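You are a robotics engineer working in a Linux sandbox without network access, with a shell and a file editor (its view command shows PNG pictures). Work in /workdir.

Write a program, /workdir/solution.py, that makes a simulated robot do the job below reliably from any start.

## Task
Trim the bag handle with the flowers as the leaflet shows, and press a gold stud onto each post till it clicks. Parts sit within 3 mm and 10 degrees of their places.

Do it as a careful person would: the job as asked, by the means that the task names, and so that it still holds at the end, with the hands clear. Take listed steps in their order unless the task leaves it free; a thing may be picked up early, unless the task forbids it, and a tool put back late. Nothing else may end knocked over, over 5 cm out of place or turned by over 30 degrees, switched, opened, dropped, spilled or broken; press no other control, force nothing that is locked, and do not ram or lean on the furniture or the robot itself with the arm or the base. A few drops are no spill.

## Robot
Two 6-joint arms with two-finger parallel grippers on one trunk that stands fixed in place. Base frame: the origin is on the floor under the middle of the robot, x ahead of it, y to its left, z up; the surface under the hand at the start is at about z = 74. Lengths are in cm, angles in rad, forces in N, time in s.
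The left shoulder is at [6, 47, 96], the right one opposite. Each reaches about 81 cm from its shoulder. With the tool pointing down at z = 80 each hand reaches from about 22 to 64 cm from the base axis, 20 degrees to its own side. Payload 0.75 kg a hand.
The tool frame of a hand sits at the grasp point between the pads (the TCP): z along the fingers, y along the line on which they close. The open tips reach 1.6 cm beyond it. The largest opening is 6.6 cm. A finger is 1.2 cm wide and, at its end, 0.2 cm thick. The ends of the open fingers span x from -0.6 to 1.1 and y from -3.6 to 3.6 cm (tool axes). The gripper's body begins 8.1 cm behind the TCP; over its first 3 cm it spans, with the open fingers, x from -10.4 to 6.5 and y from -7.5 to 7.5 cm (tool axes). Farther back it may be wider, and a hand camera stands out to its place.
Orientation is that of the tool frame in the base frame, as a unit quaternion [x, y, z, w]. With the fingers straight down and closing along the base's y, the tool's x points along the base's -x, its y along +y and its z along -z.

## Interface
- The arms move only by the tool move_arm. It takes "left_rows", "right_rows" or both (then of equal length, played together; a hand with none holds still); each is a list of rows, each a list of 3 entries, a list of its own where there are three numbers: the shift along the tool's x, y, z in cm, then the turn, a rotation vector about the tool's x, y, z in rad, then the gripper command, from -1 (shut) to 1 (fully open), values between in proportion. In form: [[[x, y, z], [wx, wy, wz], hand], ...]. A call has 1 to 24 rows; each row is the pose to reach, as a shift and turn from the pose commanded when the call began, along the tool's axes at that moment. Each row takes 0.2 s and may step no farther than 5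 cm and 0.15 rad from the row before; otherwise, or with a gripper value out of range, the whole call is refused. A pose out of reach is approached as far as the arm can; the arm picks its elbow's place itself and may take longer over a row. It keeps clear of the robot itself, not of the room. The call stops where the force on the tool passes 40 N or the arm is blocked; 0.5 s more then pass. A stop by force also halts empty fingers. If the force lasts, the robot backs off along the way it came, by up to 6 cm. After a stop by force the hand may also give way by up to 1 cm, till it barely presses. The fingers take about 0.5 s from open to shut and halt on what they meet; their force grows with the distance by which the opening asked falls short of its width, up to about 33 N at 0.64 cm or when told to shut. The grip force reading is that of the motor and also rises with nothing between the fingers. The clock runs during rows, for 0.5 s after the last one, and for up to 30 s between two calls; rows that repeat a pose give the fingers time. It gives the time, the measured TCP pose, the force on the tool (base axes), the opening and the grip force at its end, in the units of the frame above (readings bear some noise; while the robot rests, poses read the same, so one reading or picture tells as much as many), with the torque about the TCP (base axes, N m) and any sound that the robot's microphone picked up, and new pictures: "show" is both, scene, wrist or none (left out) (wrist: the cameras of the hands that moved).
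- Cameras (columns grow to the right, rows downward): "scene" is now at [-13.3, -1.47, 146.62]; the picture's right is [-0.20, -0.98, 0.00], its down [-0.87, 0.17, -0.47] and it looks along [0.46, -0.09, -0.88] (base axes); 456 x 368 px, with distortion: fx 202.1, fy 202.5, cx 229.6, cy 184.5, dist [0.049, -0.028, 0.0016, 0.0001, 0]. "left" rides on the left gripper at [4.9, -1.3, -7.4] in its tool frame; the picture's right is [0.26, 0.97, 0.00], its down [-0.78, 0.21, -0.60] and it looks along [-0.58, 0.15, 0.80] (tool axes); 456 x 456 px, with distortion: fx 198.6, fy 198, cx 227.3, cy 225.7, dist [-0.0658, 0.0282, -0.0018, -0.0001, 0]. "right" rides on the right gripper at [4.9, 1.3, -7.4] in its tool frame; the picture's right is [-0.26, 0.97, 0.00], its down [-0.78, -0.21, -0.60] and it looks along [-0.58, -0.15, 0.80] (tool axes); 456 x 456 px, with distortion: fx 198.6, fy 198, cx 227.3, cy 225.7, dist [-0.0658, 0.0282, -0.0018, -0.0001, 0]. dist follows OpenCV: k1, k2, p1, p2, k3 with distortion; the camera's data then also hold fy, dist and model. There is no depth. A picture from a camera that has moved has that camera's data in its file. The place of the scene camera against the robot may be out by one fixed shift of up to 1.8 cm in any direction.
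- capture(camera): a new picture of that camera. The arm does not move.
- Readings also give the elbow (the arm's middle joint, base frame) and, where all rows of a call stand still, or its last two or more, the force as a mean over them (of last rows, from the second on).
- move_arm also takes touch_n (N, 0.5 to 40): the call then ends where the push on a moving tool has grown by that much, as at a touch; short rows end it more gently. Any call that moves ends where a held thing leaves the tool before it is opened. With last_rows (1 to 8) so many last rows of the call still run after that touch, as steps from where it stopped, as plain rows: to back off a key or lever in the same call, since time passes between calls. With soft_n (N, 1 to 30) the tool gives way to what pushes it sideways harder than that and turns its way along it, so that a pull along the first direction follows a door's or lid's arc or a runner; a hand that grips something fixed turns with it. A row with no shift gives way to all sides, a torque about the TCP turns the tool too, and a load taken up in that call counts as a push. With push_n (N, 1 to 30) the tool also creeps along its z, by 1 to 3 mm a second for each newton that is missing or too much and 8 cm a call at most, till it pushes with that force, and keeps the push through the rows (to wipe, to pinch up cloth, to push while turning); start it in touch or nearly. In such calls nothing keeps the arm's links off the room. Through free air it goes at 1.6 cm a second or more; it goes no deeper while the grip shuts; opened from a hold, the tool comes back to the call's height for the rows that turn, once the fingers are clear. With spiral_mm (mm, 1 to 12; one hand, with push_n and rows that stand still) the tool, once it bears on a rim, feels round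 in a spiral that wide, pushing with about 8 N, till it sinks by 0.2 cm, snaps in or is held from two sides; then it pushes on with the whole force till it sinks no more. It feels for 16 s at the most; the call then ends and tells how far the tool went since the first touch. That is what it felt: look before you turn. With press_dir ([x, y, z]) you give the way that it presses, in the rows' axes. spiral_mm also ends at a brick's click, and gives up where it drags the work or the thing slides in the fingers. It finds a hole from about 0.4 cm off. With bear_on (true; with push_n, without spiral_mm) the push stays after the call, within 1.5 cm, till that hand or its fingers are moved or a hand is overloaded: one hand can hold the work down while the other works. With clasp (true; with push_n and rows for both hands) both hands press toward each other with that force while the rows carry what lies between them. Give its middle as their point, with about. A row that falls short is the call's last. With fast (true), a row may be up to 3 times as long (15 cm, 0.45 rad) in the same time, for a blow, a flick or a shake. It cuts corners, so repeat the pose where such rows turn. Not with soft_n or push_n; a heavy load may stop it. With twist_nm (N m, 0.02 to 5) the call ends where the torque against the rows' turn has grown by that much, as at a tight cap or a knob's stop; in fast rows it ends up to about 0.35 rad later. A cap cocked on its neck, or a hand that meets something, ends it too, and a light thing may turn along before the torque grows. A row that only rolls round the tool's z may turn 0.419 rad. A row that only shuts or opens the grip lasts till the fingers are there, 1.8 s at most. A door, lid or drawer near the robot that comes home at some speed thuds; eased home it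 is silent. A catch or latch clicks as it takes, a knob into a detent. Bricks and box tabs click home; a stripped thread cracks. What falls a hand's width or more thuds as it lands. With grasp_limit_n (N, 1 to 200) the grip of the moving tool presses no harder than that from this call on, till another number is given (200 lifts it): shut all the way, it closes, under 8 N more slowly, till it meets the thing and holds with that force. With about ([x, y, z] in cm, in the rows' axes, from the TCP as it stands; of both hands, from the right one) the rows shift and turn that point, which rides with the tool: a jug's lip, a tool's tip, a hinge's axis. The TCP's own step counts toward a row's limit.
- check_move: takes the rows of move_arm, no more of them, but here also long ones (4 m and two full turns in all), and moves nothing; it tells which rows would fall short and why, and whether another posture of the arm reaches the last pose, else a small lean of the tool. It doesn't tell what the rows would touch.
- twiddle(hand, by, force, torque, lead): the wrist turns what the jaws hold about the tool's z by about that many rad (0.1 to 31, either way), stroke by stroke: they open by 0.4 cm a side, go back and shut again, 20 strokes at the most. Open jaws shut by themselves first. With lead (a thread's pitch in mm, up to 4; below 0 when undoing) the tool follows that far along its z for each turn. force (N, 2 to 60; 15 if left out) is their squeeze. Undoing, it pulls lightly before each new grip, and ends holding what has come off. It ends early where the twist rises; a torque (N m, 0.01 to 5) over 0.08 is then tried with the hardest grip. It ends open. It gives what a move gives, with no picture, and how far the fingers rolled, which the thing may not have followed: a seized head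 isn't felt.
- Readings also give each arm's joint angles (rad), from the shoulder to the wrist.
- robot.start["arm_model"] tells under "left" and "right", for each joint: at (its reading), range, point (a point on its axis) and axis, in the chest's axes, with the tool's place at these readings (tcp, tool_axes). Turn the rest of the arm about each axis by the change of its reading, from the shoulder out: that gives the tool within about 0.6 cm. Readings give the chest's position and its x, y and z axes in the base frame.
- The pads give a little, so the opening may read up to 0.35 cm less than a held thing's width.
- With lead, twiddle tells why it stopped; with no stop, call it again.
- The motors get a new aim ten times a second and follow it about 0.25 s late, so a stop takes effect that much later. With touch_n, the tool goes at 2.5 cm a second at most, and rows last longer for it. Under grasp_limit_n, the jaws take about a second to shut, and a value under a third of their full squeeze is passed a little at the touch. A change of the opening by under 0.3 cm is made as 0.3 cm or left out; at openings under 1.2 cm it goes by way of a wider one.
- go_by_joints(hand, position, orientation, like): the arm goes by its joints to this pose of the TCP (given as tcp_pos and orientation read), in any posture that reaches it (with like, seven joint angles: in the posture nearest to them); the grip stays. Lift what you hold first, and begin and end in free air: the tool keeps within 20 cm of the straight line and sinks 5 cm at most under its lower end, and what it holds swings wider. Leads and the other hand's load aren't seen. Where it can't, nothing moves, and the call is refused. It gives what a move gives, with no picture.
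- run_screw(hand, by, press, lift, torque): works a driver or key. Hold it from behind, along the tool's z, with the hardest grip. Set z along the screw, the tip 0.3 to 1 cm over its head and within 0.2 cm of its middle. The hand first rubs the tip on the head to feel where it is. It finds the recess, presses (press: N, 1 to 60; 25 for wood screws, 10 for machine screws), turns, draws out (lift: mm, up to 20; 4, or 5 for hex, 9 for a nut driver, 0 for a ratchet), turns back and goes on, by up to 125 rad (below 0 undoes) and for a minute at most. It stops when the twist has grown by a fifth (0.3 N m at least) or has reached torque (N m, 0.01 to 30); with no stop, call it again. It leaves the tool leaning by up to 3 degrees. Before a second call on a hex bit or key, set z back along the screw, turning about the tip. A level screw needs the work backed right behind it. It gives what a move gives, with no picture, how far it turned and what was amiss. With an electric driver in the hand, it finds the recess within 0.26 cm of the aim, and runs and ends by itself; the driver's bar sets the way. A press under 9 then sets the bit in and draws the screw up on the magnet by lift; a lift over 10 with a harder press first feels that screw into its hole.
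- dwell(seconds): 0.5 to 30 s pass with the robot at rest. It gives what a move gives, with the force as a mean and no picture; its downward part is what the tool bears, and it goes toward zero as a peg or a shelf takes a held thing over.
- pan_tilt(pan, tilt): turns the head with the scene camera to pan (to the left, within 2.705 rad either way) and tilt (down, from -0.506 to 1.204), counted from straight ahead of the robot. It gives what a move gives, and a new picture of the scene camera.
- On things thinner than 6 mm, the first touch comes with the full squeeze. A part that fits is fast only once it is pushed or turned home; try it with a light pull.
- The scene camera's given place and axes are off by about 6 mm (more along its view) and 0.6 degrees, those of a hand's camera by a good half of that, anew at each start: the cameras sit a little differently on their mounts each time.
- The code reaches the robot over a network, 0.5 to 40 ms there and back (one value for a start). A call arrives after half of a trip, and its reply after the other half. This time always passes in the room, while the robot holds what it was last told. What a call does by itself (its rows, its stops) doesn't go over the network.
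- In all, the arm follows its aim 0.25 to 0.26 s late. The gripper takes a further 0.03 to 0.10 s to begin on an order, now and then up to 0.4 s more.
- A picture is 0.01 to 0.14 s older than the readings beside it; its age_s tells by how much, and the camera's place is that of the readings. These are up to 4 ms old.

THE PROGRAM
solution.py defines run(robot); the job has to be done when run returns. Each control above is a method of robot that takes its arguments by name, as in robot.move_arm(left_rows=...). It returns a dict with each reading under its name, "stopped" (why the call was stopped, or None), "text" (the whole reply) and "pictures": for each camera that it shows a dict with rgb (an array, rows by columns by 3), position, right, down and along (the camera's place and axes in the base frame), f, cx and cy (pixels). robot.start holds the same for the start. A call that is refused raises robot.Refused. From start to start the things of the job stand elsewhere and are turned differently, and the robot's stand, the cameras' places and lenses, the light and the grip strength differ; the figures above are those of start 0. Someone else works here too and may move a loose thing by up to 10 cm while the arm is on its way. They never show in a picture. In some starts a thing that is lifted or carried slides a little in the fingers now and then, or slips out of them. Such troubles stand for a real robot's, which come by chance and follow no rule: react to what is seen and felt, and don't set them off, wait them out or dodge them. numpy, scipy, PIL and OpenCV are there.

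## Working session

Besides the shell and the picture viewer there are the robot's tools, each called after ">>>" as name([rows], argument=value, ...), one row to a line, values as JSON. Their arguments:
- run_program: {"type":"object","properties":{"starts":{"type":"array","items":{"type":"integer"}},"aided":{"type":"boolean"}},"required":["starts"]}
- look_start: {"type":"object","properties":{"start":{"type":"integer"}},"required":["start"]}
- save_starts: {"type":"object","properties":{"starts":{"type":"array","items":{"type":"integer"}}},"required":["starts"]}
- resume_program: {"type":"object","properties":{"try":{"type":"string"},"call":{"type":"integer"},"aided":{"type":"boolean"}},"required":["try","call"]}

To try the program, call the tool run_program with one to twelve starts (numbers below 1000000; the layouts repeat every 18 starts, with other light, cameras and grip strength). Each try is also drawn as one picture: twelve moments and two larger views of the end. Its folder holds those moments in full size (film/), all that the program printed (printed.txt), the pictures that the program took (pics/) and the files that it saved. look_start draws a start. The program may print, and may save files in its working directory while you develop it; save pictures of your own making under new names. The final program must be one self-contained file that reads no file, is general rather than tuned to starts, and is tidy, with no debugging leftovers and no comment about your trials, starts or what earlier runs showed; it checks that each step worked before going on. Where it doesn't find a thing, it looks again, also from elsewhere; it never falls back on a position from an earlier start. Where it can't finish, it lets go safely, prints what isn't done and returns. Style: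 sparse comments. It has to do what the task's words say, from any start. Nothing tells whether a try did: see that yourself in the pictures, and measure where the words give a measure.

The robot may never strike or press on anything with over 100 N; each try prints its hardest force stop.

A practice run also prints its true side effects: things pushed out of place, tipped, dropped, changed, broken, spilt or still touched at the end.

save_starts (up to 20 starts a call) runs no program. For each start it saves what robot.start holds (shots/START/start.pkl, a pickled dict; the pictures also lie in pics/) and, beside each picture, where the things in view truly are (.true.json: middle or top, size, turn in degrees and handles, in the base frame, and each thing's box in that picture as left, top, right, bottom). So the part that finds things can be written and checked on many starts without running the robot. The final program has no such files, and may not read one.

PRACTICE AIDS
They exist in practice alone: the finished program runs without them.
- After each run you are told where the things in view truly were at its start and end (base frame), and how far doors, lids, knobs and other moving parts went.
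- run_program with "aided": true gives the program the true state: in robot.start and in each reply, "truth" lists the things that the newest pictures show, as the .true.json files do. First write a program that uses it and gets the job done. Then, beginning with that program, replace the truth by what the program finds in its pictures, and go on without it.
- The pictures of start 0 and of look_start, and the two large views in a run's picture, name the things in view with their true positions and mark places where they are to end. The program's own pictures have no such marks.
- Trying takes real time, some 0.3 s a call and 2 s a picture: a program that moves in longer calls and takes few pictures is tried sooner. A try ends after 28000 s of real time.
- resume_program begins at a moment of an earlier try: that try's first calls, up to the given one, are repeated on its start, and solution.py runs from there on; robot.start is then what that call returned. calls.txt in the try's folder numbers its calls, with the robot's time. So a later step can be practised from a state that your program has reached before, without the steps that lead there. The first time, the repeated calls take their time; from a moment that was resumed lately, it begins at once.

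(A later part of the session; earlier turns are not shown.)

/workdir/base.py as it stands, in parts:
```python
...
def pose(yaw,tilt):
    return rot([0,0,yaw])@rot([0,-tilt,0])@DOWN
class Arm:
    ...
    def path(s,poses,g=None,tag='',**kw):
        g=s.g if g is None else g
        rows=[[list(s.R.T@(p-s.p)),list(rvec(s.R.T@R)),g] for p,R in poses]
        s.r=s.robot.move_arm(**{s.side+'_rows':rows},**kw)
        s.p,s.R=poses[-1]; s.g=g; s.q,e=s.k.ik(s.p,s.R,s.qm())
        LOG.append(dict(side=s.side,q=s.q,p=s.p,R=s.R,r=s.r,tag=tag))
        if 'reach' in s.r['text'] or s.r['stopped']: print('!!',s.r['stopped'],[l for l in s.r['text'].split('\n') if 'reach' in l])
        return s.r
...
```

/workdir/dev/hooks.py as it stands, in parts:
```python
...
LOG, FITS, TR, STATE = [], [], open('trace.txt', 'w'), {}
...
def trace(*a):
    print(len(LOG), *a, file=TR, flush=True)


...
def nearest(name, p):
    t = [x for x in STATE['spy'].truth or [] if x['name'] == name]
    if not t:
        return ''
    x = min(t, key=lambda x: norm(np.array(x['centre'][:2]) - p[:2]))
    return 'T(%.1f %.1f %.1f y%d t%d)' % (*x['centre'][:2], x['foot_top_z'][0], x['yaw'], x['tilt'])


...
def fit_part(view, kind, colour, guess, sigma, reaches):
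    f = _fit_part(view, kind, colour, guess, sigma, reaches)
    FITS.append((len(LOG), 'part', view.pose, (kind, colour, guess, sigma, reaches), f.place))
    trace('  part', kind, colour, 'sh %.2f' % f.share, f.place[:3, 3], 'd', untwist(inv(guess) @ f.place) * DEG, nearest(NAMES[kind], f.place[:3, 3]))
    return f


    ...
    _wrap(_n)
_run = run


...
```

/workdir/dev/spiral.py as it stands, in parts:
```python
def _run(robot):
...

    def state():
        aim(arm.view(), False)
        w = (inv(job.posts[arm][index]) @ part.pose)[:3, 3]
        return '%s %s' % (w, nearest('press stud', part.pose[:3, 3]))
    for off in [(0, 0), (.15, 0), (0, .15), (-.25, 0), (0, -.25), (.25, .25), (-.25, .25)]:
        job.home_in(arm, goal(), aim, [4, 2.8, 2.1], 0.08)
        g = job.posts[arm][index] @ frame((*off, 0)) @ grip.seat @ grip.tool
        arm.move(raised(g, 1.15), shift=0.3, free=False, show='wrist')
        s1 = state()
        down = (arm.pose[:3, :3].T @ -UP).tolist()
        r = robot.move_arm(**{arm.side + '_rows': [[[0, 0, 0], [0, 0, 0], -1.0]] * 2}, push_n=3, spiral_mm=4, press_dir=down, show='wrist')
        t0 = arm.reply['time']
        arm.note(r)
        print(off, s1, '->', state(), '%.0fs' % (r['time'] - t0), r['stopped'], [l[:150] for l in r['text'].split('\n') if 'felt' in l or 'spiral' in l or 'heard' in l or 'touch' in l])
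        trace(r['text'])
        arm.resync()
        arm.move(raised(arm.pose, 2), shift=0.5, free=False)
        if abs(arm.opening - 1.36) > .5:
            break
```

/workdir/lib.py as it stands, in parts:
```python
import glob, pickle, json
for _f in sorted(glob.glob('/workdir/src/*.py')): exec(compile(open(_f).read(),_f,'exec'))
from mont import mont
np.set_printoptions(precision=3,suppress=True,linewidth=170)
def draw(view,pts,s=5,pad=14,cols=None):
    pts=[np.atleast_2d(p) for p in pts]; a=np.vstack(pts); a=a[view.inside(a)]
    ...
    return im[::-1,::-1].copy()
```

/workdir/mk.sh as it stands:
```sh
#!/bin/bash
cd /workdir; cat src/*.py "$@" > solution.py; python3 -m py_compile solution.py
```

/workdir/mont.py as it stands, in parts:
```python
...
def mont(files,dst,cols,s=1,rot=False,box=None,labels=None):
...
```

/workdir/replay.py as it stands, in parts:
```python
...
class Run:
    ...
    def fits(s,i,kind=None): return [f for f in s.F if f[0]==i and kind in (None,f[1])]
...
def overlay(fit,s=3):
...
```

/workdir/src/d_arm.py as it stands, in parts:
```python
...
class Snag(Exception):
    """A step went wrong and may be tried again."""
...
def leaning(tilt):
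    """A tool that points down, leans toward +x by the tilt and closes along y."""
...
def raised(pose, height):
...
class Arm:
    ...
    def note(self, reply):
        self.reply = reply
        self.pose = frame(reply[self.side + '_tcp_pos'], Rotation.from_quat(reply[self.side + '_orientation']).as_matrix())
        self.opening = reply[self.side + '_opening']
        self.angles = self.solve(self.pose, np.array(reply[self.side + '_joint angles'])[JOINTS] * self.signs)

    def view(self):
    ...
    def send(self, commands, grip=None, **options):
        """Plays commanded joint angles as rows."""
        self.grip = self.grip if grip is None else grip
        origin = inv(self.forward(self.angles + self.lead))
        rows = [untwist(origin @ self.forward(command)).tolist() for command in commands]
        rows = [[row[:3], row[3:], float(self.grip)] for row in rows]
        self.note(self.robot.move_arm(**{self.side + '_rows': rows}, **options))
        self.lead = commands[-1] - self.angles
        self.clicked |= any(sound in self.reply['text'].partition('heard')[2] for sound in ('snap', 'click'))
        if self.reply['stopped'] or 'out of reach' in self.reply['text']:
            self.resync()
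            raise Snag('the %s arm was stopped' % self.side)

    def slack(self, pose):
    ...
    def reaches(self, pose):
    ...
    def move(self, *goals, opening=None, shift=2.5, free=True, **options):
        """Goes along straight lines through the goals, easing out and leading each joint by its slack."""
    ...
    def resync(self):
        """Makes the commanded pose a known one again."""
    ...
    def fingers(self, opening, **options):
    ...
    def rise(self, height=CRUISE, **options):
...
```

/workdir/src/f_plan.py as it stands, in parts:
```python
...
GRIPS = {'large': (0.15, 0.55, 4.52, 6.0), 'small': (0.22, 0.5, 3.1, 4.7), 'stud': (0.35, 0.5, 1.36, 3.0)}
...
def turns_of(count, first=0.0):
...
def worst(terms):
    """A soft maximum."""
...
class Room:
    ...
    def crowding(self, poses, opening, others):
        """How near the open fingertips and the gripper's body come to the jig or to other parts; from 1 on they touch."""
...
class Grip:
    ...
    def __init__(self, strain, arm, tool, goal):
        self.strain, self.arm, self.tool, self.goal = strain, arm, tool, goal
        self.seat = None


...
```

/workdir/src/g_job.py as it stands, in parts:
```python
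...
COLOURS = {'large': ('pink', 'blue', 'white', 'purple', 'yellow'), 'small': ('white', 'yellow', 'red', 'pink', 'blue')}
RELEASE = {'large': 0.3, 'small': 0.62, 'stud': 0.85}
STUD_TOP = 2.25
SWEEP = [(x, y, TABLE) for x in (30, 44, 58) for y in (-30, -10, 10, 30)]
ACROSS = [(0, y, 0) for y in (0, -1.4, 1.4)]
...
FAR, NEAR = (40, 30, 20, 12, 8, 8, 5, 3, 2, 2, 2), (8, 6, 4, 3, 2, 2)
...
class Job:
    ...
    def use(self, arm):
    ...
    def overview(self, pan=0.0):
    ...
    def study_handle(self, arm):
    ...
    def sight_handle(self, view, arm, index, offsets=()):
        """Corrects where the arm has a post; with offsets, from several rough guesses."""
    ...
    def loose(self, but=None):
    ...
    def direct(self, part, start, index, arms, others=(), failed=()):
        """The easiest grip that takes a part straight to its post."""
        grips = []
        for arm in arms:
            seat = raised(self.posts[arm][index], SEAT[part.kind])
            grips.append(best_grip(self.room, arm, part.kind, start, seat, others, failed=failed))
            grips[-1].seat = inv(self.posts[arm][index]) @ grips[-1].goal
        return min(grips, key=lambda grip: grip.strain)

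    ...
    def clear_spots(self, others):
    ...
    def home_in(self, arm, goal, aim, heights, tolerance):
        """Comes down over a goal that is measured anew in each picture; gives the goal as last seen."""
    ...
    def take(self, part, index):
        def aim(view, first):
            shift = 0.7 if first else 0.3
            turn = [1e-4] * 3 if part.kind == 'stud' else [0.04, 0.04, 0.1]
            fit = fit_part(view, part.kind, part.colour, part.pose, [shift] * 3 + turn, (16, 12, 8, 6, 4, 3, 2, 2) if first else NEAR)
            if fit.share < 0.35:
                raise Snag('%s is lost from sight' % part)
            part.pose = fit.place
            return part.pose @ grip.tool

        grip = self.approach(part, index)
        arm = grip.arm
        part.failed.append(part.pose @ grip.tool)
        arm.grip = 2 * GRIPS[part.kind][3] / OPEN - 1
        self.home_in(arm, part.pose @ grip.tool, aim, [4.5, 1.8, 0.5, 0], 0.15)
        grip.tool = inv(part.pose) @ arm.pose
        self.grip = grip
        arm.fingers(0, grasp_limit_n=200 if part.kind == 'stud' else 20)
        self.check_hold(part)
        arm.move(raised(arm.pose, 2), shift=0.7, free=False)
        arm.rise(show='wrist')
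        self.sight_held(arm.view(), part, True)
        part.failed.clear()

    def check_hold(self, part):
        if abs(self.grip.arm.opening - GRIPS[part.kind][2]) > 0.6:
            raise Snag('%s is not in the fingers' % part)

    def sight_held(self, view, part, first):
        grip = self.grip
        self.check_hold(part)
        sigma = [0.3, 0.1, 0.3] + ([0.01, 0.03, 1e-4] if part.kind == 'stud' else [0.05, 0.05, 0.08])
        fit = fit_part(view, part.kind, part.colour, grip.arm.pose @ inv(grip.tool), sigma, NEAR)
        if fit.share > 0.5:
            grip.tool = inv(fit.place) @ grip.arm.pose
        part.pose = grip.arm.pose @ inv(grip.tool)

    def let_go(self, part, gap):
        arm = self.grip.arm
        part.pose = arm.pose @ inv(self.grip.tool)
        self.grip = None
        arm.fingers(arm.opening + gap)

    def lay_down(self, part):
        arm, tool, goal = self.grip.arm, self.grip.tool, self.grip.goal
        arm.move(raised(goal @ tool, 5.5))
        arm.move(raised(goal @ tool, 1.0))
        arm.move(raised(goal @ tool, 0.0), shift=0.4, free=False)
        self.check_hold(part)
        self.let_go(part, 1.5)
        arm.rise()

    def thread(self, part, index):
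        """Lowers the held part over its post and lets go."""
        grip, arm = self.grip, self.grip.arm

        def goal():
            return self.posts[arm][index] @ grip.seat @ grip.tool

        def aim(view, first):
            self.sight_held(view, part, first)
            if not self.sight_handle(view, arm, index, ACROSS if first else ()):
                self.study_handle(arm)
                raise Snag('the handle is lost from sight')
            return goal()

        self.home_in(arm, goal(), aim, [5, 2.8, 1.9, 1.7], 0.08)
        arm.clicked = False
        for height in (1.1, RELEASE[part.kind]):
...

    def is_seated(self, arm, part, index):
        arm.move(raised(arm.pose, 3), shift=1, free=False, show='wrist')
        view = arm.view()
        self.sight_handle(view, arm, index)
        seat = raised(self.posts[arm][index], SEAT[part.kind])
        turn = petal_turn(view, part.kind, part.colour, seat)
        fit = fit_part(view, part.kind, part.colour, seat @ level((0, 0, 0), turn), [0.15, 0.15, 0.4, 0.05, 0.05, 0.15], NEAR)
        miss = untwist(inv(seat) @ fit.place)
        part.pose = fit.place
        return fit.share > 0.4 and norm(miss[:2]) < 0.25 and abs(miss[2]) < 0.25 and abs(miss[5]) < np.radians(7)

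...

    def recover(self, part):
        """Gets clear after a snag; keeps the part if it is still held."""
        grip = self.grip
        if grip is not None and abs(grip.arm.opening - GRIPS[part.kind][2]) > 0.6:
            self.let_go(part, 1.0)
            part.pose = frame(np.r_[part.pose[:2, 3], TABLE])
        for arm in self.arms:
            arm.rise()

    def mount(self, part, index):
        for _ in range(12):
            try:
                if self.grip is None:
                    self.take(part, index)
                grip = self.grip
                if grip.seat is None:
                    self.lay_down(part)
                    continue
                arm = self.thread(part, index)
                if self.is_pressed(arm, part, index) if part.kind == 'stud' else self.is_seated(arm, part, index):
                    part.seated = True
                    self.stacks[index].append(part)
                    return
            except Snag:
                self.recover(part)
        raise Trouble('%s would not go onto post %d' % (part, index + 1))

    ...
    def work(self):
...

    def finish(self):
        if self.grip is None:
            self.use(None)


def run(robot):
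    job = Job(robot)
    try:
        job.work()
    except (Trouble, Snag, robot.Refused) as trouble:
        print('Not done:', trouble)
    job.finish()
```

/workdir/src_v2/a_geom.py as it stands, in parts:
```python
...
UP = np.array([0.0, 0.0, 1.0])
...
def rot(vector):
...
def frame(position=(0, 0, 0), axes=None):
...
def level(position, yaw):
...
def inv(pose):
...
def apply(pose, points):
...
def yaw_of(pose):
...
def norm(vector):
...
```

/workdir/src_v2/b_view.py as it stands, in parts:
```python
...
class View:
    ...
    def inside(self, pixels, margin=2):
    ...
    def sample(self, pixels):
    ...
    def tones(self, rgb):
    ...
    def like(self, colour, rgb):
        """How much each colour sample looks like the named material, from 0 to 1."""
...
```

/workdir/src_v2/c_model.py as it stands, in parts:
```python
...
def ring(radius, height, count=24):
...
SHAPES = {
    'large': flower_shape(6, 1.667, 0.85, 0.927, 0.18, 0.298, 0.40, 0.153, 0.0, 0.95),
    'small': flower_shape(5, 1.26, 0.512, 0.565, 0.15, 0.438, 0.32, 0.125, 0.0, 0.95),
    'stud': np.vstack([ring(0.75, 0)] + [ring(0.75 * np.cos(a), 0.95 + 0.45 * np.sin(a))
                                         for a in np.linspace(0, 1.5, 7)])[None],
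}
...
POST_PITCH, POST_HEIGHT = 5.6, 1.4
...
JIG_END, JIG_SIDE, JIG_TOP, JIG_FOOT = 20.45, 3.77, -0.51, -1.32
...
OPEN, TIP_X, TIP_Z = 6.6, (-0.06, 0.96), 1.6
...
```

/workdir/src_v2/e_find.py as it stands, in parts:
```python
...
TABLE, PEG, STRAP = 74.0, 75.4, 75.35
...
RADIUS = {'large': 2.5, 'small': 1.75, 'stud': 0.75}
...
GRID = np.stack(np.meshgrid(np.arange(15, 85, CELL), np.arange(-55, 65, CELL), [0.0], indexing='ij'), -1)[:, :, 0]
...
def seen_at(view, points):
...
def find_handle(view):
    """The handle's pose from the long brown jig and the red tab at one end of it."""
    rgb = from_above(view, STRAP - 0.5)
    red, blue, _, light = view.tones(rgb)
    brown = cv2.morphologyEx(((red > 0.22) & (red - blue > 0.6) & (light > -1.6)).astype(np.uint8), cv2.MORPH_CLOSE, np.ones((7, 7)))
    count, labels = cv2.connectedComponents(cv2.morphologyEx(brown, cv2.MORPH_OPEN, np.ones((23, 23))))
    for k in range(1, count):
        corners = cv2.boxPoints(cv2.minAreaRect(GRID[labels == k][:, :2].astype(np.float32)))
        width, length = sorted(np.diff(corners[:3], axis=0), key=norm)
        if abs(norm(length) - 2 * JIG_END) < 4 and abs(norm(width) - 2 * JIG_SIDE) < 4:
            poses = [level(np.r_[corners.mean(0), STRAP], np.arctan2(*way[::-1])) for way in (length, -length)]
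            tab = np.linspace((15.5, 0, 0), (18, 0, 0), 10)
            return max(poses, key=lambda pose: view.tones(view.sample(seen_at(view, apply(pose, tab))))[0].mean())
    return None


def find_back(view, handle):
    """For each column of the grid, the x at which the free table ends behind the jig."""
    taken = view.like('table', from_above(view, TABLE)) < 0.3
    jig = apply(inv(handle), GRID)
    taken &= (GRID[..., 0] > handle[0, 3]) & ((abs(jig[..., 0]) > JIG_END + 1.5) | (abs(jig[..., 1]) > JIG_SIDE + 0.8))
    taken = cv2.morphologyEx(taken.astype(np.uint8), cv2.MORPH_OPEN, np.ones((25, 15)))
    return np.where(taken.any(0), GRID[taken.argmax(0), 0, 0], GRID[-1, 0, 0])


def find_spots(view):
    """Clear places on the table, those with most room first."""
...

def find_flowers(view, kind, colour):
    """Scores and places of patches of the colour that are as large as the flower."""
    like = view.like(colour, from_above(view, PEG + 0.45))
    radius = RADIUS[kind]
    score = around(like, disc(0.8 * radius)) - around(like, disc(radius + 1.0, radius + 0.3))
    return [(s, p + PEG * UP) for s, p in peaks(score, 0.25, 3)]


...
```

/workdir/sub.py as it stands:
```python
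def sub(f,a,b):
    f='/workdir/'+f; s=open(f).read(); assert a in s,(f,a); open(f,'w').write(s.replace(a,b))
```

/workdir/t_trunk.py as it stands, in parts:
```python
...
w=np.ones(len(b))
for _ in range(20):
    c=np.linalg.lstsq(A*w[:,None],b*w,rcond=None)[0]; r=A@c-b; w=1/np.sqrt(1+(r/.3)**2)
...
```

>>> run_program(starts=[0,10], aided=true)

```text
start 0: the program ran to its end; ended at 268 s after 90 calls; force stops 0; side effects: wj stud is still touched; picture: runs/017_start0/film.png
truly, at the start (base frame, cm): large flower middle [39.5, 27.3, 75.8], turned -39.0 degrees; large flower middle [31.6, 31.3, 75.8], turned -90.0 degrees; large flower middle [39.5, 19.3, 75.8], turned -22.0 degrees; large flower middle [31.4, 15.3, 75.8], turned -56.0 degrees; large flower middle [31.5, 23.3, 75.8], turned -73.0 degrees; small flower middle [40.3, -17.3, 75.8], turned -69.0 degrees; small flower middle [47.2, -20.2, 75.8], turned -18.0 degrees; small flower middle [39.9, -10.8, 75.8], turned -86.0 degrees; small flower middle [46.7, -13.6, 75.8], turned -35.0 degrees; small flower middle [40.8, -23.9, 75.8], turned -52.0 degrees; press stud middle [34.9, -2.8, 74.7], turned 52.0 degrees; press stud middle [33.7, -34.1, 74.7], turned 134.0 degrees; press stud middle [41.7, 1.9, 74.7], turned 91.0 degrees; press stud middle [60.6, 32.9, 74.7], turned -60.0 degrees; press stud middle [47.9, 8.4, 74.7], turned 30.0 degrees; small peg board middle [43.6, -17.1, 75.0], turned -86.0 degrees
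truly, at the end (base frame, cm): large flower middle [39.5, 27.3, 75.8], turned -39.0 degrees; large flower middle [31.6, 31.3, 75.8], turned -90.0 degrees; large flower middle [39.5, 19.3, 75.8], turned -22.0 degrees; large flower middle [31.4, 15.3, 75.8], turned -56.0 degrees; large flower middle [31.5, 23.3, 75.8], turned -73.0 degrees; small flower middle [40.3, -17.3, 75.8], turned -69.0 degrees; small flower middle [47.2, -20.2, 75.8], turned -18.0 degrees; small flower middle [39.9, -10.8, 75.8], turned -86.0 degrees; small flower middle [46.7, -13.6, 75.8], turned -35.0 degrees; small flower middle [40.8, -23.9, 75.8], turned -52.0 degrees; press stud middle [34.9, -2.8, 74.7], turned 52.0 degrees; press stud middle [54.4, 7.5, 78.8], turned 173.0 degrees; press stud middle [47.9, 8.4, 74.7], turned 30.0 degrees; bag handle middle [54.4, 2.1, 75.9], turned -90.0 degrees; leaflet middle [70.8, 7.9, 87.3], turned -84.0 degrees; large peg board middle [35.5, 23.3, 75.0], turned -90.0 degrees
left 0.4004375642701915
(0, 0) [-0.07 -0.07  1.88] T(54.5 7.6 77.3 y165 t2) -> [-0.01  0.04  0.77] T(54.7 7.7 76.2 y166 t0) 18s None ['the left tool went since the first touch: [0.0, 0.21, -0.02]']
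(0.15, 0) [0.08 0.07 2.  ] T(54.5 7.6 77.4 y167 t0) -> [0.   0.04 0.81] T(54.6 7.5 76.3 y169 t1) 18s None ['the left tool went since the first touch: [0.01, -0.05, 0.03]']
(0, 0.15) [-0.19  0.07  1.74] T(54.6 7.8 77.2 y170 t1) -> [0.02 0.03 0.81] T(54.6 7.6 76.2 y171 t5) 7s stopped in row 2 (left hand): it sank and bears again, or is held from two sides; the commanded pose is now the measured one ['the left tool went since the first touch: [-0.07, -0.02, -0.34]']
(-0.25, 0) [-0.36 -0.05  2.25] T(54.6 7.9 77.5 y170 t5) -> [-0.4   0.23  1.46] T(54.8 7.9 76.8 y170 t1) 18s None ['the left tool went since the first touch: [0.12, -0.03, -0.05]']
(0, -0.25) [-0.   -0.21  2.08] T(54.5 7.4 77.4 y171 t2) -> [-0.16 -0.23  0.78] T(54.3 7.6 76.3 y173 t3) 18s None ['the left tool went since the first touch: [-0.35, 0.26, 0.02]']
(0.25, 0.25) [0.28 0.2  2.12] T(54.8 7.3 77.5 y172 t2) -> [-0.12 -0.08  0.84] T(54.7 7.7 76.2 y172 t6) 15s stopped in row 2 (left hand): it sank and bears again, or is held from two sides; the commanded pose is now the measured one ['the left tool went since the first touch: [-0.15, 0.44, -0.56]']
(-0.25, 0.25) [-0.34  0.19  2.05] T(54.9 7.9 77.4 y172 t6) -> [-0.06 -0.15  0.83] T(54.4 7.5 76.2 y173 t5) 13s stopped in row 2 (left hand): it sank and bears again, or is held from two sides; the commanded pose is now the measured one ['the left tool went since the first touch: [-0.63, -0.29, -0.51]']
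calls 90 cpu 17

start 10: the program ran to its end; ended at 216 s after 79 calls; force stops 0; side effects: wj stud is still touched; picture: runs/017_start10/film.png
truly, at the start (base frame, cm): large flower middle [47.1, 26.1, 75.8], turned -32.0 degrees; large flower middle [38.6, 29.1, 75.8], turned -83.0 degrees; large flower middle [48.1, 18.2, 75.8], turned -15.0 degrees; large flower middle [40.7, 13.2, 75.8], turned -49.0 degrees; large flower middle [39.6, 21.1, 75.8], turned -66.0 degrees; small flower middle [41.6, -18.1, 75.8], turned -84.0 degrees; small flower middle [47.5, -22.6, 75.8], turned -33.0 degrees; small flower middle [42.8, -11.7, 75.8], turned -101.0 degrees; small flower middle [48.8, -16.1, 75.8], turned -50.0 degrees; small flower middle [40.4, -24.6, 75.8], turned -67.0 degrees; press stud middle [33.6, -16.7, 74.7], turned -157.0 degrees; press stud middle [31.8, 17.3, 74.7], turned -67.0 degrees; press stud middle [41.2, -0.8, 74.7], turned -142.0 degrees; press stud middle [47.4, 6.7, 74.7], turned 178.0 degrees; small peg board middle [44.8, -18.7, 75.0], turned -101.0 degrees; large peg board middle [43.6, 21.7, 75.0], turned -83.0 degrees
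truly, at the end (base frame, cm): large flower middle [47.1, 26.1, 75.8], turned -32.0 degrees; large flower middle [38.6, 29.1, 75.8], turned -83.0 degrees; large flower middle [48.1, 18.2, 75.8], turned -15.0 degrees; large flower middle [40.7, 13.2, 75.8], turned -49.0 degrees; large flower middle [39.6, 21.1, 75.8], turned -66.0 degrees; small flower middle [41.6, -18.1, 75.8], turned -84.0 degrees; small flower middle [47.5, -22.6, 75.8], turned -33.0 degrees; small flower middle [42.8, -11.7, 75.8], turned -101.0 degrees; small flower middle [48.8, -16.1, 75.8], turned -50.0 degrees; small flower middle [40.4, -24.6, 75.8], turned -67.0 degrees; press stud middle [60.8, 4.2, 78.0], turned -150.0 degrees; press stud middle [53.0, 1.5, 74.7], turned 123.0 degrees; press stud middle [41.2, -0.8, 74.7], turned -142.0 degrees; bag handle middle [59.6, -2.9, 75.9], turned -90.0 degrees; leaflet middle [77.4, -1.4, 87.3], turned -82.0 degrees; large peg board middle [43.6, 21.7, 75.0], turned -83.0 degrees
10 snag a gold stud is lost from sight
12 snag a gold stud has moved
left 0.6243717227042339
(0, 0) [-0.   -0.04  1.86] T(59.5 2.6 77.2 y-153 t0) -> [0.22 0.27 0.71] T(59.7 2.4 76.2 y-152 t9) 13s stopped in row 2 (left hand): it sank and bears again, or is held from two sides; the commanded pose is now the measured one ['the left tool went since the first touch: [0.3, -0.26, -0.09]']
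(0.15, 0) [0.29 0.1  2.09] T(59.5 2.3 77.3 y-151 t8) -> [0.03 0.05 0.76] T(59.5 2.5 76.2 y-151 t0) 18s None ['the left tool went since the first touch: [-0.16, 0.05, -0.17]']
(0, 0.15) [0.1  0.22 2.09] T(59.8 2.4 77.4 y-152 t2) -> [0.01 0.02 0.9 ] T(59.5 2.6 76.2 y-152 t5) 8s stopped in row 2 (left hand): it sank and bears again, or is held from two sides; the commanded pose is now the measured one ['the left tool went since the first touch: [-0.37, 0.26, -0.54]']
(-0.25, 0) [-0.16  0.14  2.01] T(59.6 2.8 77.3 y-152 t5) -> [-0.01  0.02  0.91] T(59.6 2.6 76.2 y-152 t5) 4s stopped in row 2 (left hand): it sank and bears again, or is held from two sides; the commanded pose is now the measured one ['the left tool went since the first touch: [0.01, -0.21, -0.54]']
(0, -0.25) [-0.04 -0.35  1.78] T(59.2 2.7 77.1 y-152 t6) -> [0.05 0.07 0.86] T(59.7 2.5 76.2 y-152 t4) 7s stopped in row 2 (left hand): it sank and bears again, or is held from two sides; the commanded pose is now the measured one ['the left tool went since the first touch: [0.41, -0.11, -0.58]']
(0.25, 0.25) [0.17 0.26 2.15] T(59.9 2.4 77.4 y-152 t4) -> [ 0.08 -0.17  1.22] T(59.8 2.4 76.2 y-151 t12) 16s stopped in row 2 (left hand): it sank and bears again, or is held from two sides; the commanded pose is now the measured one ['the left tool went since the first touch: [-0.04, 0.0, -0.54]']
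(-0.25, 0.25) [-0.31  0.38  1.81] T(59.9 2.9 77.1 y-150 t12) -> [-1.41  1.41  0.1 ] T(61.0 4.1 75.4 y-149 t13) 15s stopped in row 2 (left hand): it sank and bears again, or is held from two sides; the commanded pose is now the measured one ['the left tool went since the first touch: [1.05, 1.26, -1.27]']
calls 79 cpu 16
```

```bash
cd /workdir && python3 - <<'E'
from sub import sub
sub('src/g_job.py',"grips[-1].seat = inv(self.posts[arm][index]) @ grips[-1].goal","grips[-1].seat = inv(seat) @ grips[-1].goal")
s=open('dev/spiral.py').read()
a=s.index("    def state():")
s=s[:a]+'''    def state():
        aim(arm.view(), False)
        w = (inv(job.posts[arm][index]) @ part.pose)[:3, 3]
        return w, '%5.2f %5.2f %4.2f %s' % (*w, nearest('press stud', part.pose[:3, 3]).split(' ', 2)[2])
    rng = np.random.default_rng(1)
    for n in range(14):
        r, a = (0.08, 0.15, 0.22, 0.3)[n % 4], rng.uniform(0, 6.3)
        off = np.array([r * np.cos(a), r * np.sin(a), 0])
        job.home_in(arm, goal(), aim, [3, 2.3, 1.9], 0.3)
        g = job.posts[arm][index] @ frame(off) @ grip.seat @ grip.tool
        arm.move(raised(g, 1.7), shift=0.3, free=False)
        arm.move(raised(g, 1.0), shift=0.25, free=False, show='wrist')
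        w, s1 = state()
        s2 = ''
        if w[2] > 1.2:
            turn = np.arange(1, 21) * np.pi / 4.5
            radius = np.minimum(0.08 + 0.018 * np.arange(20), 0.32)
            arm.move(*[frame((q * np.cos(t), q * np.sin(t), 1.05)) @ g for q, t in zip(radius, turn)], raised(g, 1.0), free=False, show='wrist')
            s2 = state()[1]
        print(off[:2], s1, '->', s2)
        arm.move(raised(arm.pose, 2), shift=0.5, free=False)
        if abs(arm.opening - 1.36) > .5:
            break
'''
open('dev/spiral.py','w').write(s)
E
./mk.sh dev/hooks.py dev/spiral.py
```

```text
(no output)
```

>>> run_program(starts=[0,10], aided=true)

```text
start 0: the program ran to its end; ended at 229 s after 111 calls; force stops 0; side effects: wj stud is still touched; picture: runs/018_start0/film.png
truly, at the start (base frame, cm): large flower middle [39.5, 27.3, 75.8], turned -39.0 degrees; large flower middle [31.6, 31.3, 75.8], turned -90.0 degrees; large flower middle [39.5, 19.3, 75.8], turned -22.0 degrees; large flower middle [31.4, 15.3, 75.8], turned -56.0 degrees; large flower middle [31.5, 23.3, 75.8], turned -73.0 degrees; small flower middle [40.3, -17.3, 75.8], turned -69.0 degrees; small flower middle [47.2, -20.2, 75.8], turned -18.0 degrees; small flower middle [39.9, -10.8, 75.8], turned -86.0 degrees; small flower middle [46.7, -13.6, 75.8], turned -35.0 degrees; small flower middle [40.8, -23.9, 75.8], turned -52.0 degrees; press stud middle [34.9, -2.8, 74.7], turned 52.0 degrees; press stud middle [33.7, -34.1, 74.7], turned 134.0 degrees; press stud middle [41.7, 1.9, 74.7], turned 91.0 degrees; press stud middle [60.6, 32.9, 74.7], turned -60.0 degrees; press stud middle [47.9, 8.4, 74.7], turned 30.0 degrees; small peg board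 middle [43.6, -17.1, 75.0], turned -86.0 degrees
truly, at the end (base frame, cm): large flower middle [39.5, 27.3, 75.8], turned -39.0 degrees; large flower middle [31.6, 31.3, 75.8], turned -90.0 degrees; large flower middle [39.5, 19.3, 75.8], turned -22.0 degrees; large flower middle [31.4, 15.3, 75.8], turned -56.0 degrees; large flower middle [31.5, 23.3, 75.8], turned -73.0 degrees; small flower middle [40.3, -17.3, 75.8], turned -69.0 degrees; small flower middle [47.2, -20.2, 75.8], turned -18.0 degrees; small flower middle [39.9, -10.8, 75.8], turned -86.0 degrees; small flower middle [46.7, -13.6, 75.8], turned -35.0 degrees; small flower middle [40.8, -23.9, 75.8], turned -52.0 degrees; press stud middle [54.2, 7.7, 78.9], turned 64.0 degrees; press stud middle [33.7, -34.1, 74.7], turned 134.0 degrees; press stud middle [47.9, 8.4, 74.7], turned 30.0 degrees; bag handle middle [54.4, 2.1, 75.9], turned -90.0 degrees; leaflet middle [70.8, 7.9, 87.3], turned -84.0 degrees; large peg board middle [35.5, 23.3, 75.0], turned -90.0 degrees
left 0.30236991824274595
[-0.08 -0.01] -0.10  0.24 1.36 76.8 y66 t1) -> -0.00  0.02 0.98 76.4 y66 t3)
[ 0.14 -0.04] -0.01 -0.04 0.97 76.3 y65 t3) -> 
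[0.14 0.17]  0.25  0.30 1.38 76.8 y65 t1) ->  0.04  0.05 1.04 76.5 y65 t1)
[ 0.29 -0.09]  0.06 -0.08 1.12 76.5 y65 t1) -> 
[-0.03  0.07]  0.03 -0.02 0.88 76.3 y65 t1) -> 
[-0.13  0.07] -0.12  0.31 1.36 76.8 y65 t1) -> -0.07  0.01 1.18 76.6 y65 t1)
[ 0.11 -0.19]  0.07 -0.06 1.17 76.6 y65 t1) -> 
[-0.25  0.16] -0.21  0.14 1.35 76.8 y65 t1) -> -0.42  0.45 1.37 76.8 y65 t1)
[-0.08 -0.03] -0.04  0.04 1.18 76.6 y64 t1) -> 
[0.15 0.03]  0.12  0.06 1.15 76.6 y64 t1) -> 
[ 0.01 -0.22] -0.04 -0.07 1.00 76.5 y64 t1) -> 
[-0.29 -0.07] -0.46 -0.13 1.34 76.8 y64 t1) -> -0.17 -0.09 1.28 76.7 y64 t0)
[-0.04  0.07] -0.05 -0.05 1.13 76.6 y64 t1) -> 
[ 0.04 -0.15] -0.02 -0.17 1.24 76.7 y64 t1) -> -0.03 -0.15 0.82 76.3 y64 t4)
calls 111 cpu 24

start 10: the program ran to its end; ended at 223 s after 111 calls; force stops 0; side effects: wj stud is still touched; picture: runs/018_start10/film.png
truly, at the start (base frame, cm): large flower middle [47.1, 26.1, 75.8], turned -32.0 degrees; large flower middle [38.6, 29.1, 75.8], turned -83.0 degrees; large flower middle [48.1, 18.2, 75.8], turned -15.0 degrees; large flower middle [40.7, 13.2, 75.8], turned -49.0 degrees; large flower middle [39.6, 21.1, 75.8], turned -66.0 degrees; small flower middle [41.6, -18.1, 75.8], turned -84.0 degrees; small flower middle [47.5, -22.6, 75.8], turned -33.0 degrees; small flower middle [42.8, -11.7, 75.8], turned -101.0 degrees; small flower middle [48.8, -16.1, 75.8], turned -50.0 degrees; small flower middle [40.4, -24.6, 75.8], turned -67.0 degrees; press stud middle [33.6, -16.7, 74.7], turned -157.0 degrees; press stud middle [31.8, 17.3, 74.7], turned -67.0 degrees; press stud middle [41.2, -0.8, 74.7], turned -142.0 degrees; press stud middle [47.4, 6.7, 74.7], turned 178.0 degrees;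 small peg board middle [44.8, -18.7, 75.0], turned -101.0 degrees; large peg board middle [43.6, 21.7, 75.0], turned -83.0 degrees
truly, at the end (base frame, cm): large flower middle [47.1, 26.1, 75.8], turned -32.0 degrees; large flower middle [38.6, 29.1, 75.8], turned -83.0 degrees; large flower middle [48.1, 18.2, 75.8], turned -15.0 degrees; large flower middle [40.7, 13.2, 75.8], turned -49.0 degrees; large flower middle [39.6, 21.1, 75.8], turned -66.0 degrees; small flower middle [41.6, -18.1, 75.8], turned -84.0 degrees; small flower middle [47.5, -22.6, 75.8], turned -33.0 degrees; small flower middle [42.8, -11.7, 75.8], turned -101.0 degrees; small flower middle [48.8, -16.1, 75.8], turned -50.0 degrees; small flower middle [40.4, -24.6, 75.8], turned -67.0 degrees; press stud middle [33.6, -16.7, 74.7], turned -157.0 degrees; press stud middle [53.0, 1.5, 74.7], turned 123.0 degrees; press stud middle [59.1, 2.8, 78.6], turned -94.0 degrees; bag handle middle [59.4, -2.9, 75.9], turned -90.0 degrees; leaflet middle [77.4, -1.4, 87.3], turned -82.0 degrees; large peg board middle [43.6, 21.7, 75.0], turned -83.0 degrees
left 0.6218057829403558
[-0.08 -0.01] -0.03  0.04 1.06 76.6 y-97 t1) -> 
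[ 0.14 -0.04]  0.00  0.02 0.98 76.4 y-97 t1) -> 
[0.14 0.17] -0.02  0.09 1.08 76.5 y-96 t5) -> 
[ 0.29 -0.09]  0.42 -0.09 1.29 76.7 y-96 t5) ->  0.35 -0.09 1.27 76.8 y-96 t3)
[-0.03  0.07]  0.07  0.06 1.10 76.4 y-95 t3) -> 
[-0.13  0.07] -0.02  0.06 1.11 76.5 y-95 t3) -> 
[ 0.11 -0.19]  0.15 -0.16 1.40 76.7 y-95 t3) ->  0.01 -0.01 0.86 76.3 y-95 t3)
[-0.25  0.16] -0.21  0.49 1.43 76.8 y-95 t3) -> -0.01  0.03 0.91 76.3 y-95 t3)
[-0.08 -0.03] -0.08 -0.00 1.14 76.5 y-95 t3) -> 
[0.15 0.03] -0.00  0.05 0.98 76.4 y-95 t3) -> 
[ 0.01 -0.22] -0.02 -0.04 1.09 76.5 y-94 t3) -> 
[-0.29 -0.07] -0.04 -0.02 0.90 76.3 y-94 t5) -> 
[-0.04  0.07] -0.02  0.02 1.00 76.3 y-94 t5) -> 
[ 0.04 -0.15]  0.10 -0.22 1.36 76.7 y-94 t5) -> -0.12 -0.01 1.04 76.4 y-94 t5)
calls 111 cpu 24
```

```bash
cd /workdir && cat > t_held.py <<'E'
import sys
from replay import *
R=Run(sys.argv[1]); ims=[];lab=[]
for i in [i for a in sys.argv[2].split(',') for i in (range(int(a.split('-')[0]),int(a.split('-')[1])+1) if '-' in a else [int(a)])]:
    for f in R.fits(i,'part'):
        if f[3][0]!='stud' or i not in R.files: continue
        r=R.L[i-1][2]; side=R.files[i][0]
        if r[side+'_opening']>2: continue
        v=R.view(i); fit=fit_part(v,*f[3])
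        tool=frame(r[side+'_tcp_pos'],Rotation.from_quat(r[side+'_orientation']).as_matrix())
        lev=rot(UP*yaw_of(tool@inv(leaning(0))))
        print(i,'%.2f'%fit.share,(lev.T@(fit.place-tool)[:3,3]).round(2),'z%.1f'%fit.place[2,3])
        ims.append(cv2.resize(overlay(fit,4),(200,220))); lab.append(i)
mont(ims,'v/a.png',7,1,False,None,lab)
E
python3 t_held.py 015_start4 360-435
```

```text
369 0.12 [ 0.32  0.08 -2.1 ] z79.0
370 0.67 [ 0.33  0.14 -2.13] z80.4
371 0.48 [ 0.3   0.16 -2.12] z78.1
372 0.54 [ 0.32  0.15 -2.14] z77.3
373 0.52 [ 0.33  0.13 -2.12] z77.2
374 0.60 [ 0.31  0.16 -2.13] z77.0
375 0.50 [ 0.31  0.17 -2.16] z76.3
376 0.40 [ 0.29  0.15 -2.1 ] z76.2
401 0.62 [-0.49 -0.1  -2.09] z79.0
414 0.67 [ 0.26 -0.11 -2.18] z78.9
415 0.40 [ 0.15 -0.09 -2.12] z80.2
416 0.54 [ 0.22 -0.22 -2.13] z78.3
417 0.48 [ 0.3  -0.21 -2.16] z77.6
418 0.25 [ 0.24 -0.22 -2.12] z77.1
419 0.40 [ 0.36 -0.22 -2.18] z77.3
420 0.31 [ 0.32 -0.22 -2.16] z77.3
421 0.25 [ 0.23 -0.24 -2.12] z77.2
422 0.29 [ 0.13 -0.15 -2.08] z76.8
423 0.27 [ 0.14 -0.12 -2.08] z76.7
```

View /workdir/v/a.png

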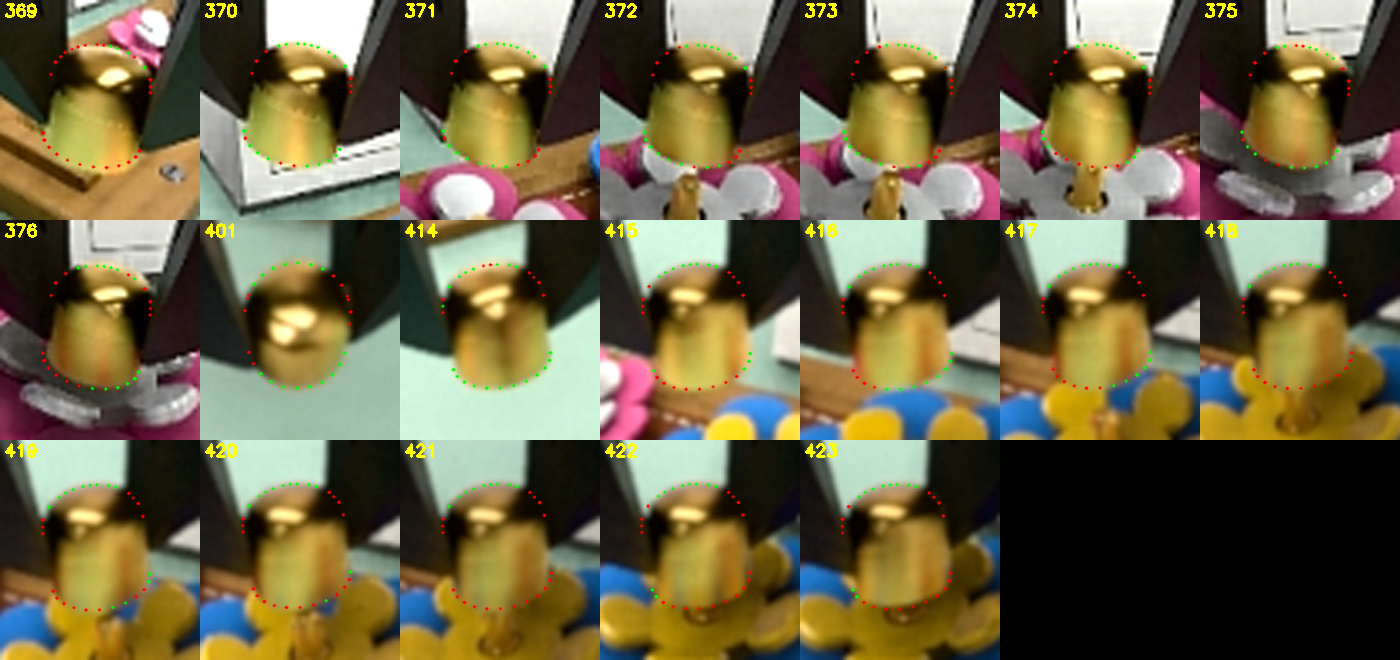

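```bash
cd /workdir && python3 - <<'E'
from sub import sub
f='src/g_job.py'
s=open(f).read()
a=s.index("    def sight_held("); b=s.index("    def is_seated(")
s=s[:a]+'''    def sight_held(self, view, part, first):
        grip = self.grip
        self.check_hold(part)
        slide = 0.3 if first else 0.15
        sigma = [slide, 0.1, slide] + ([0.01, 0.03, 1e-4] if part.kind == 'stud' else [0.05, 0.05, 0.08])
        fit = fit_part(view, part.kind, part.colour, grip.arm.pose @ inv(grip.tool), sigma, (12,) * first + NEAR)
        if fit.share > 0.45:
            grip.tool = inv(fit.place) @ grip.arm.pose
        part.pose = grip.arm.pose @ inv(grip.tool)

    def let_go(self, part, gap):
        arm = self.grip.arm
        part.pose = arm.pose @ inv(self.grip.tool)
        self.grip = None
        arm.fingers(min(arm.opening + gap, OPEN))

    def lay_down(self, part):
        """Sets the held part down on a clear spot of the table."""
        grip, arm, others = self.grip, self.grip.arm, self.loose(part)
        for spot in sorted(self.clear_spots(others), key=lambda spot: norm(spot - grip.goal[:3, 3])):
            ends = frame(spot) @ turns_of(24)
            strain = worst([self.room.strain(arm, ends @ grip.tool), 0.9 * self.room.crowding(ends @ grip.tool, arm.opening + 1.5, others)])
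            if strain.min() < 1.2:
                end = ends[strain.argmin()]
                arm.rise()
                arm.move(raised(end @ grip.tool, 5.5), show='wrist')
                view = arm.view()
                self.sight_held(view, part, True)
                if is_clear(view, spot, part):
                    arm.move(raised(end @ grip.tool, 1.0))
                    arm.move(raised(end @ grip.tool, -0.2), shift=0.4, free=False)
                    self.check_hold(part)
                    self.let_go(part, 1.5)
                    arm.rise()
                    return
        self.spots = find_spots(self.overview())
        raise Snag('there is no clear spot for %s' % part)

    def thread(self, part, index):
        """Lowers the held part over its post and lets go."""
        grip, arm = self.grip, self.grip.arm

        def goal():
            return self.posts[arm][index] @ frame(dither) @ grip.seat @ grip.tool

        def aim(view, first):
            self.sight_held(view, part, first)
            if not self.sight_handle(view, arm, index, ACROSS if first else ()):
                self.study_handle(arm)
                raise Snag('the handle is lost from sight')
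            if not arm.reaches(raised(goal(), RELEASE[part.kind] + 0.2)):
                grip.seat = None
                raise Snag('post %d is out of reach with this grip' % (index + 1))
            return goal()

        def is_on(*path):
            arm.move(*[frame(offset) @ goal() for offset in path], shift=0.3, free=False, show='wrist')
            aim(arm.view(), False)
            where = (inv(self.posts[arm][index]) @ part.pose)[:3, 3]
            return where[2] < min(path[-1][2] + 0.45, POST_HEIGHT - 0.22) and norm(where[:2]) < 0.35

        dither, arm.clicked = DITHER[0], False
        arm.move(raised(goal(), 5), show='wrist')
        aim(arm.view(), True)
        for dither in DITHER:
            self.home_in(arm, goal(), lambda view, _: aim(view, False), [2.8, 1.9], 0.08)
            if (is_on(0.9 * UP) or is_on(*WIGGLE)) and is_on(RELEASE[part.kind] * UP):
                self.let_go(part, 1.1 if part.kind == 'stud' else 0.7)
                return arm
        raise Snag('%s missed its post' % part)

'''+s[b:]
s=s.replace("RELEASE = {'large': 0.3, 'small': 0.62, 'stud': 0.85}\n","""RELEASE = {'large': 0.3, 'small': 0.62, 'stud': 0.8}
DITHER = [(0, 0, 0), (0, 0, 0), (0, 0.15, 0), (0, -0.15, 0), (0.15, 0, 0), (-0.15, 0, 0)]
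WIGGLE = [(r * np.cos(40 * r), r * np.sin(40 * r), 1.05) for r in np.linspace(0.08, 0.35, 16)] + [(0, 0, 0.9)]
""")
a=s.index("    def finish(")
s=s[:a]+'''    def finish(self):
        """Puts down what is still held and takes the hands clear."""
        for _ in range(3):
            try:
                if self.grip is not None:
                    self.lay_down(self.grip.part)
                self.use(None)
                return
            except Snag:
                self.recover()


def run(robot):
    job = Job(robot)
    try:
        job.work()
    except (Trouble, Snag) as trouble:
        studs = 5 - sum(part.seated for part in job.studs)
        print('Stopped: %s. Not done: %s.' % (trouble, ', '.join([str(part) for part in job.flowers if not part.seated] + ['%d studs' % studs])))
    job.finish()
'''
a=s.index("    def recover("); b=s.index("    def mount(")
s=s[:a]+'''    def recover(self):
        """Gets clear after a snag; keeps a part that is still held."""
        grip = self.grip
        for step in [self.give_up] * (grip is not None and not self.is_held(grip.part)) + [arm.rise for arm in self.arms]:
            try:
                step()
            except Snag:
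                pass

    def give_up(self):
        part = self.grip.part
        self.let_go(part, 1.0)
        part.pose = frame(np.r_[part.pose[:2, 3], min(part.pose[2, 3], STRAP)])

'''+s[b:]
s=s.replace("""    def check_hold(self, part):
        if abs(self.grip.arm.opening - GRIPS[part.kind][2]) > 0.6:
""","""    def is_held(self, part):
        return abs(self.grip.arm.opening - GRIPS[part.kind][2]) < 0.6

    def check_hold(self, part):
        if not self.is_held(part):
""")
s=s.replace("self.recover(part)","self.recover()").replace("        self.grip = grip\n        arm.fingers(0,","        self.grip, grip.part = grip, part\n        arm.fingers(0,")
s=s.replace("for _ in range(12):","for _ in range(20):")
open(f,'w').write(s)
sub('src/f_plan.py',"self.seat = None","self.part = self.seat = None")
sub('src/d_arm.py','''        self.note(self.robot.move_arm(**{self.side + '_rows': rows}, **options))
        self.lead = commands[-1] - self.angles
        self.clicked |= any(sound in self.reply['text'].partition('heard')[2] for sound in ('snap', 'click'))
''','''        try:
            self.note(self.robot.move_arm(**{self.side + '_rows': rows}, **options))
        except self.robot.Refused as refusal:
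            self.resync()
            raise Snag(str(refusal))
        self.lead = commands[-1] - self.angles
''')
sub('src/d_arm.py','''        self.opening = reply''','''        self.clicked |= any(sound in reply.get('text', '').partition('heard')[2] for sound in ('snap', 'click'))
        self.opening = reply''')
f='src/e_find.py'
s=open(f).read()
a=s.index("    brown = cv2"); b=s.index("def find_back(")
s=s[:a]+'''    for vivid in (1.0, 0.8, 0.65, 1.2, 0.5):
        brown = ((red > 0.22 * vivid) & (red - blue > 0.6 * vivid) & (light > -1.6)).astype(np.uint8)
        brown = cv2.morphologyEx(cv2.morphologyEx(brown, cv2.MORPH_CLOSE, np.ones((7, 7))), cv2.MORPH_OPEN, np.ones((23, 23)))
        count, labels = cv2.connectedComponents(brown)
        for k in range(1, count):
            corners = cv2.boxPoints(cv2.minAreaRect(GRID[labels == k][:, :2].astype(np.float32)))
            width, length = sorted(np.diff(corners[:3], axis=0), key=norm)
            if abs(norm(length) - 2 * JIG_END) < 4 and abs(norm(width) - 2 * JIG_SIDE) < 4:
                poses = [level(np.r_[corners.mean(0), STRAP], np.arctan2(*way[::-1])) for way in (length, -length)]
                tab = np.linspace((15.5, 0, 0), (18, 0, 0), 10)
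                return max(poses, key=lambda pose: view.tones(view.sample(seen_at(view, apply(pose, tab))))[0].mean())
    return None


'''+s[b:]
s=s.replace("def find_flowers(",'''def is_clear(view, spot, part):
    """Whether the table is bare round a spot, as far as the fingers and the part they hold let it be seen."""
    pixels = seen_at(view, spot + np.vstack([ring(r, 0.5, 36) for r in np.arange(0.4, RADIUS[part.kind] + 1.5, 0.4)]))
    hull = cv2.convexHull(seen_at(view, apply(part.pose, SHAPES[part.kind].reshape(-1, 3))).astype(np.float32))
    shown = view.inside(pixels) & [cv2.pointPolygonTest(hull, tuple(pixel), True) < -6 for pixel in pixels]
    rgb = view.sample(pixels)
    return np.sum(shown & (view.like('table', rgb) < 0.2) & (view.like('black', rgb) < 0.1)) < 5


def find_flowers(''')
open(f,'w').write(s)
s=open('dev/hooks.py').read()
s=s.replace("_run = run\n","""_is_clear = is_clear


def is_clear(*a):
    r = _is_clear(*a)
    trace('  clear', r, a[1])
    if not r:
        print(len(LOG), 'not clear')
    return r


_run = run
""")
open('dev/hooks.py','w').write(s)
E
./mk.sh dev/hooks.py; python3 - <<'E'
from replay import *
for run in ['015_start2','015_start4','015_start8','015_start14','018_start0','018_start10']:
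    R=Run(run); i=[k for k,(c,f) in R.files.items() if c=='scene'][0]
    h=find_handle(R.view(i)); print(run,None if h is None else (h[:3,3],np.degrees(yaw_of(h))))
E
```

```text
015_start2 (array([59.751,  5.801, 75.35 ]), np.float64(-90.55624628029483))
015_start4 (array([60.754, -9.917, 75.35 ]), np.float64(-91.13068568006042))
015_start8 (array([47.51,  2.4 , 75.35]), np.float64(-90.37944683362906))
015_start14 (array([58.8 ,  1.6 , 75.35]), np.float64(-90.00000250447816))
018_start0 (array([55.065,  1.8  , 75.35 ]), np.float64(-89.5724258322462))
018_start10 (array([58.221, -1.9  , 75.35 ]), np.float64(-90.84876279187897))
```

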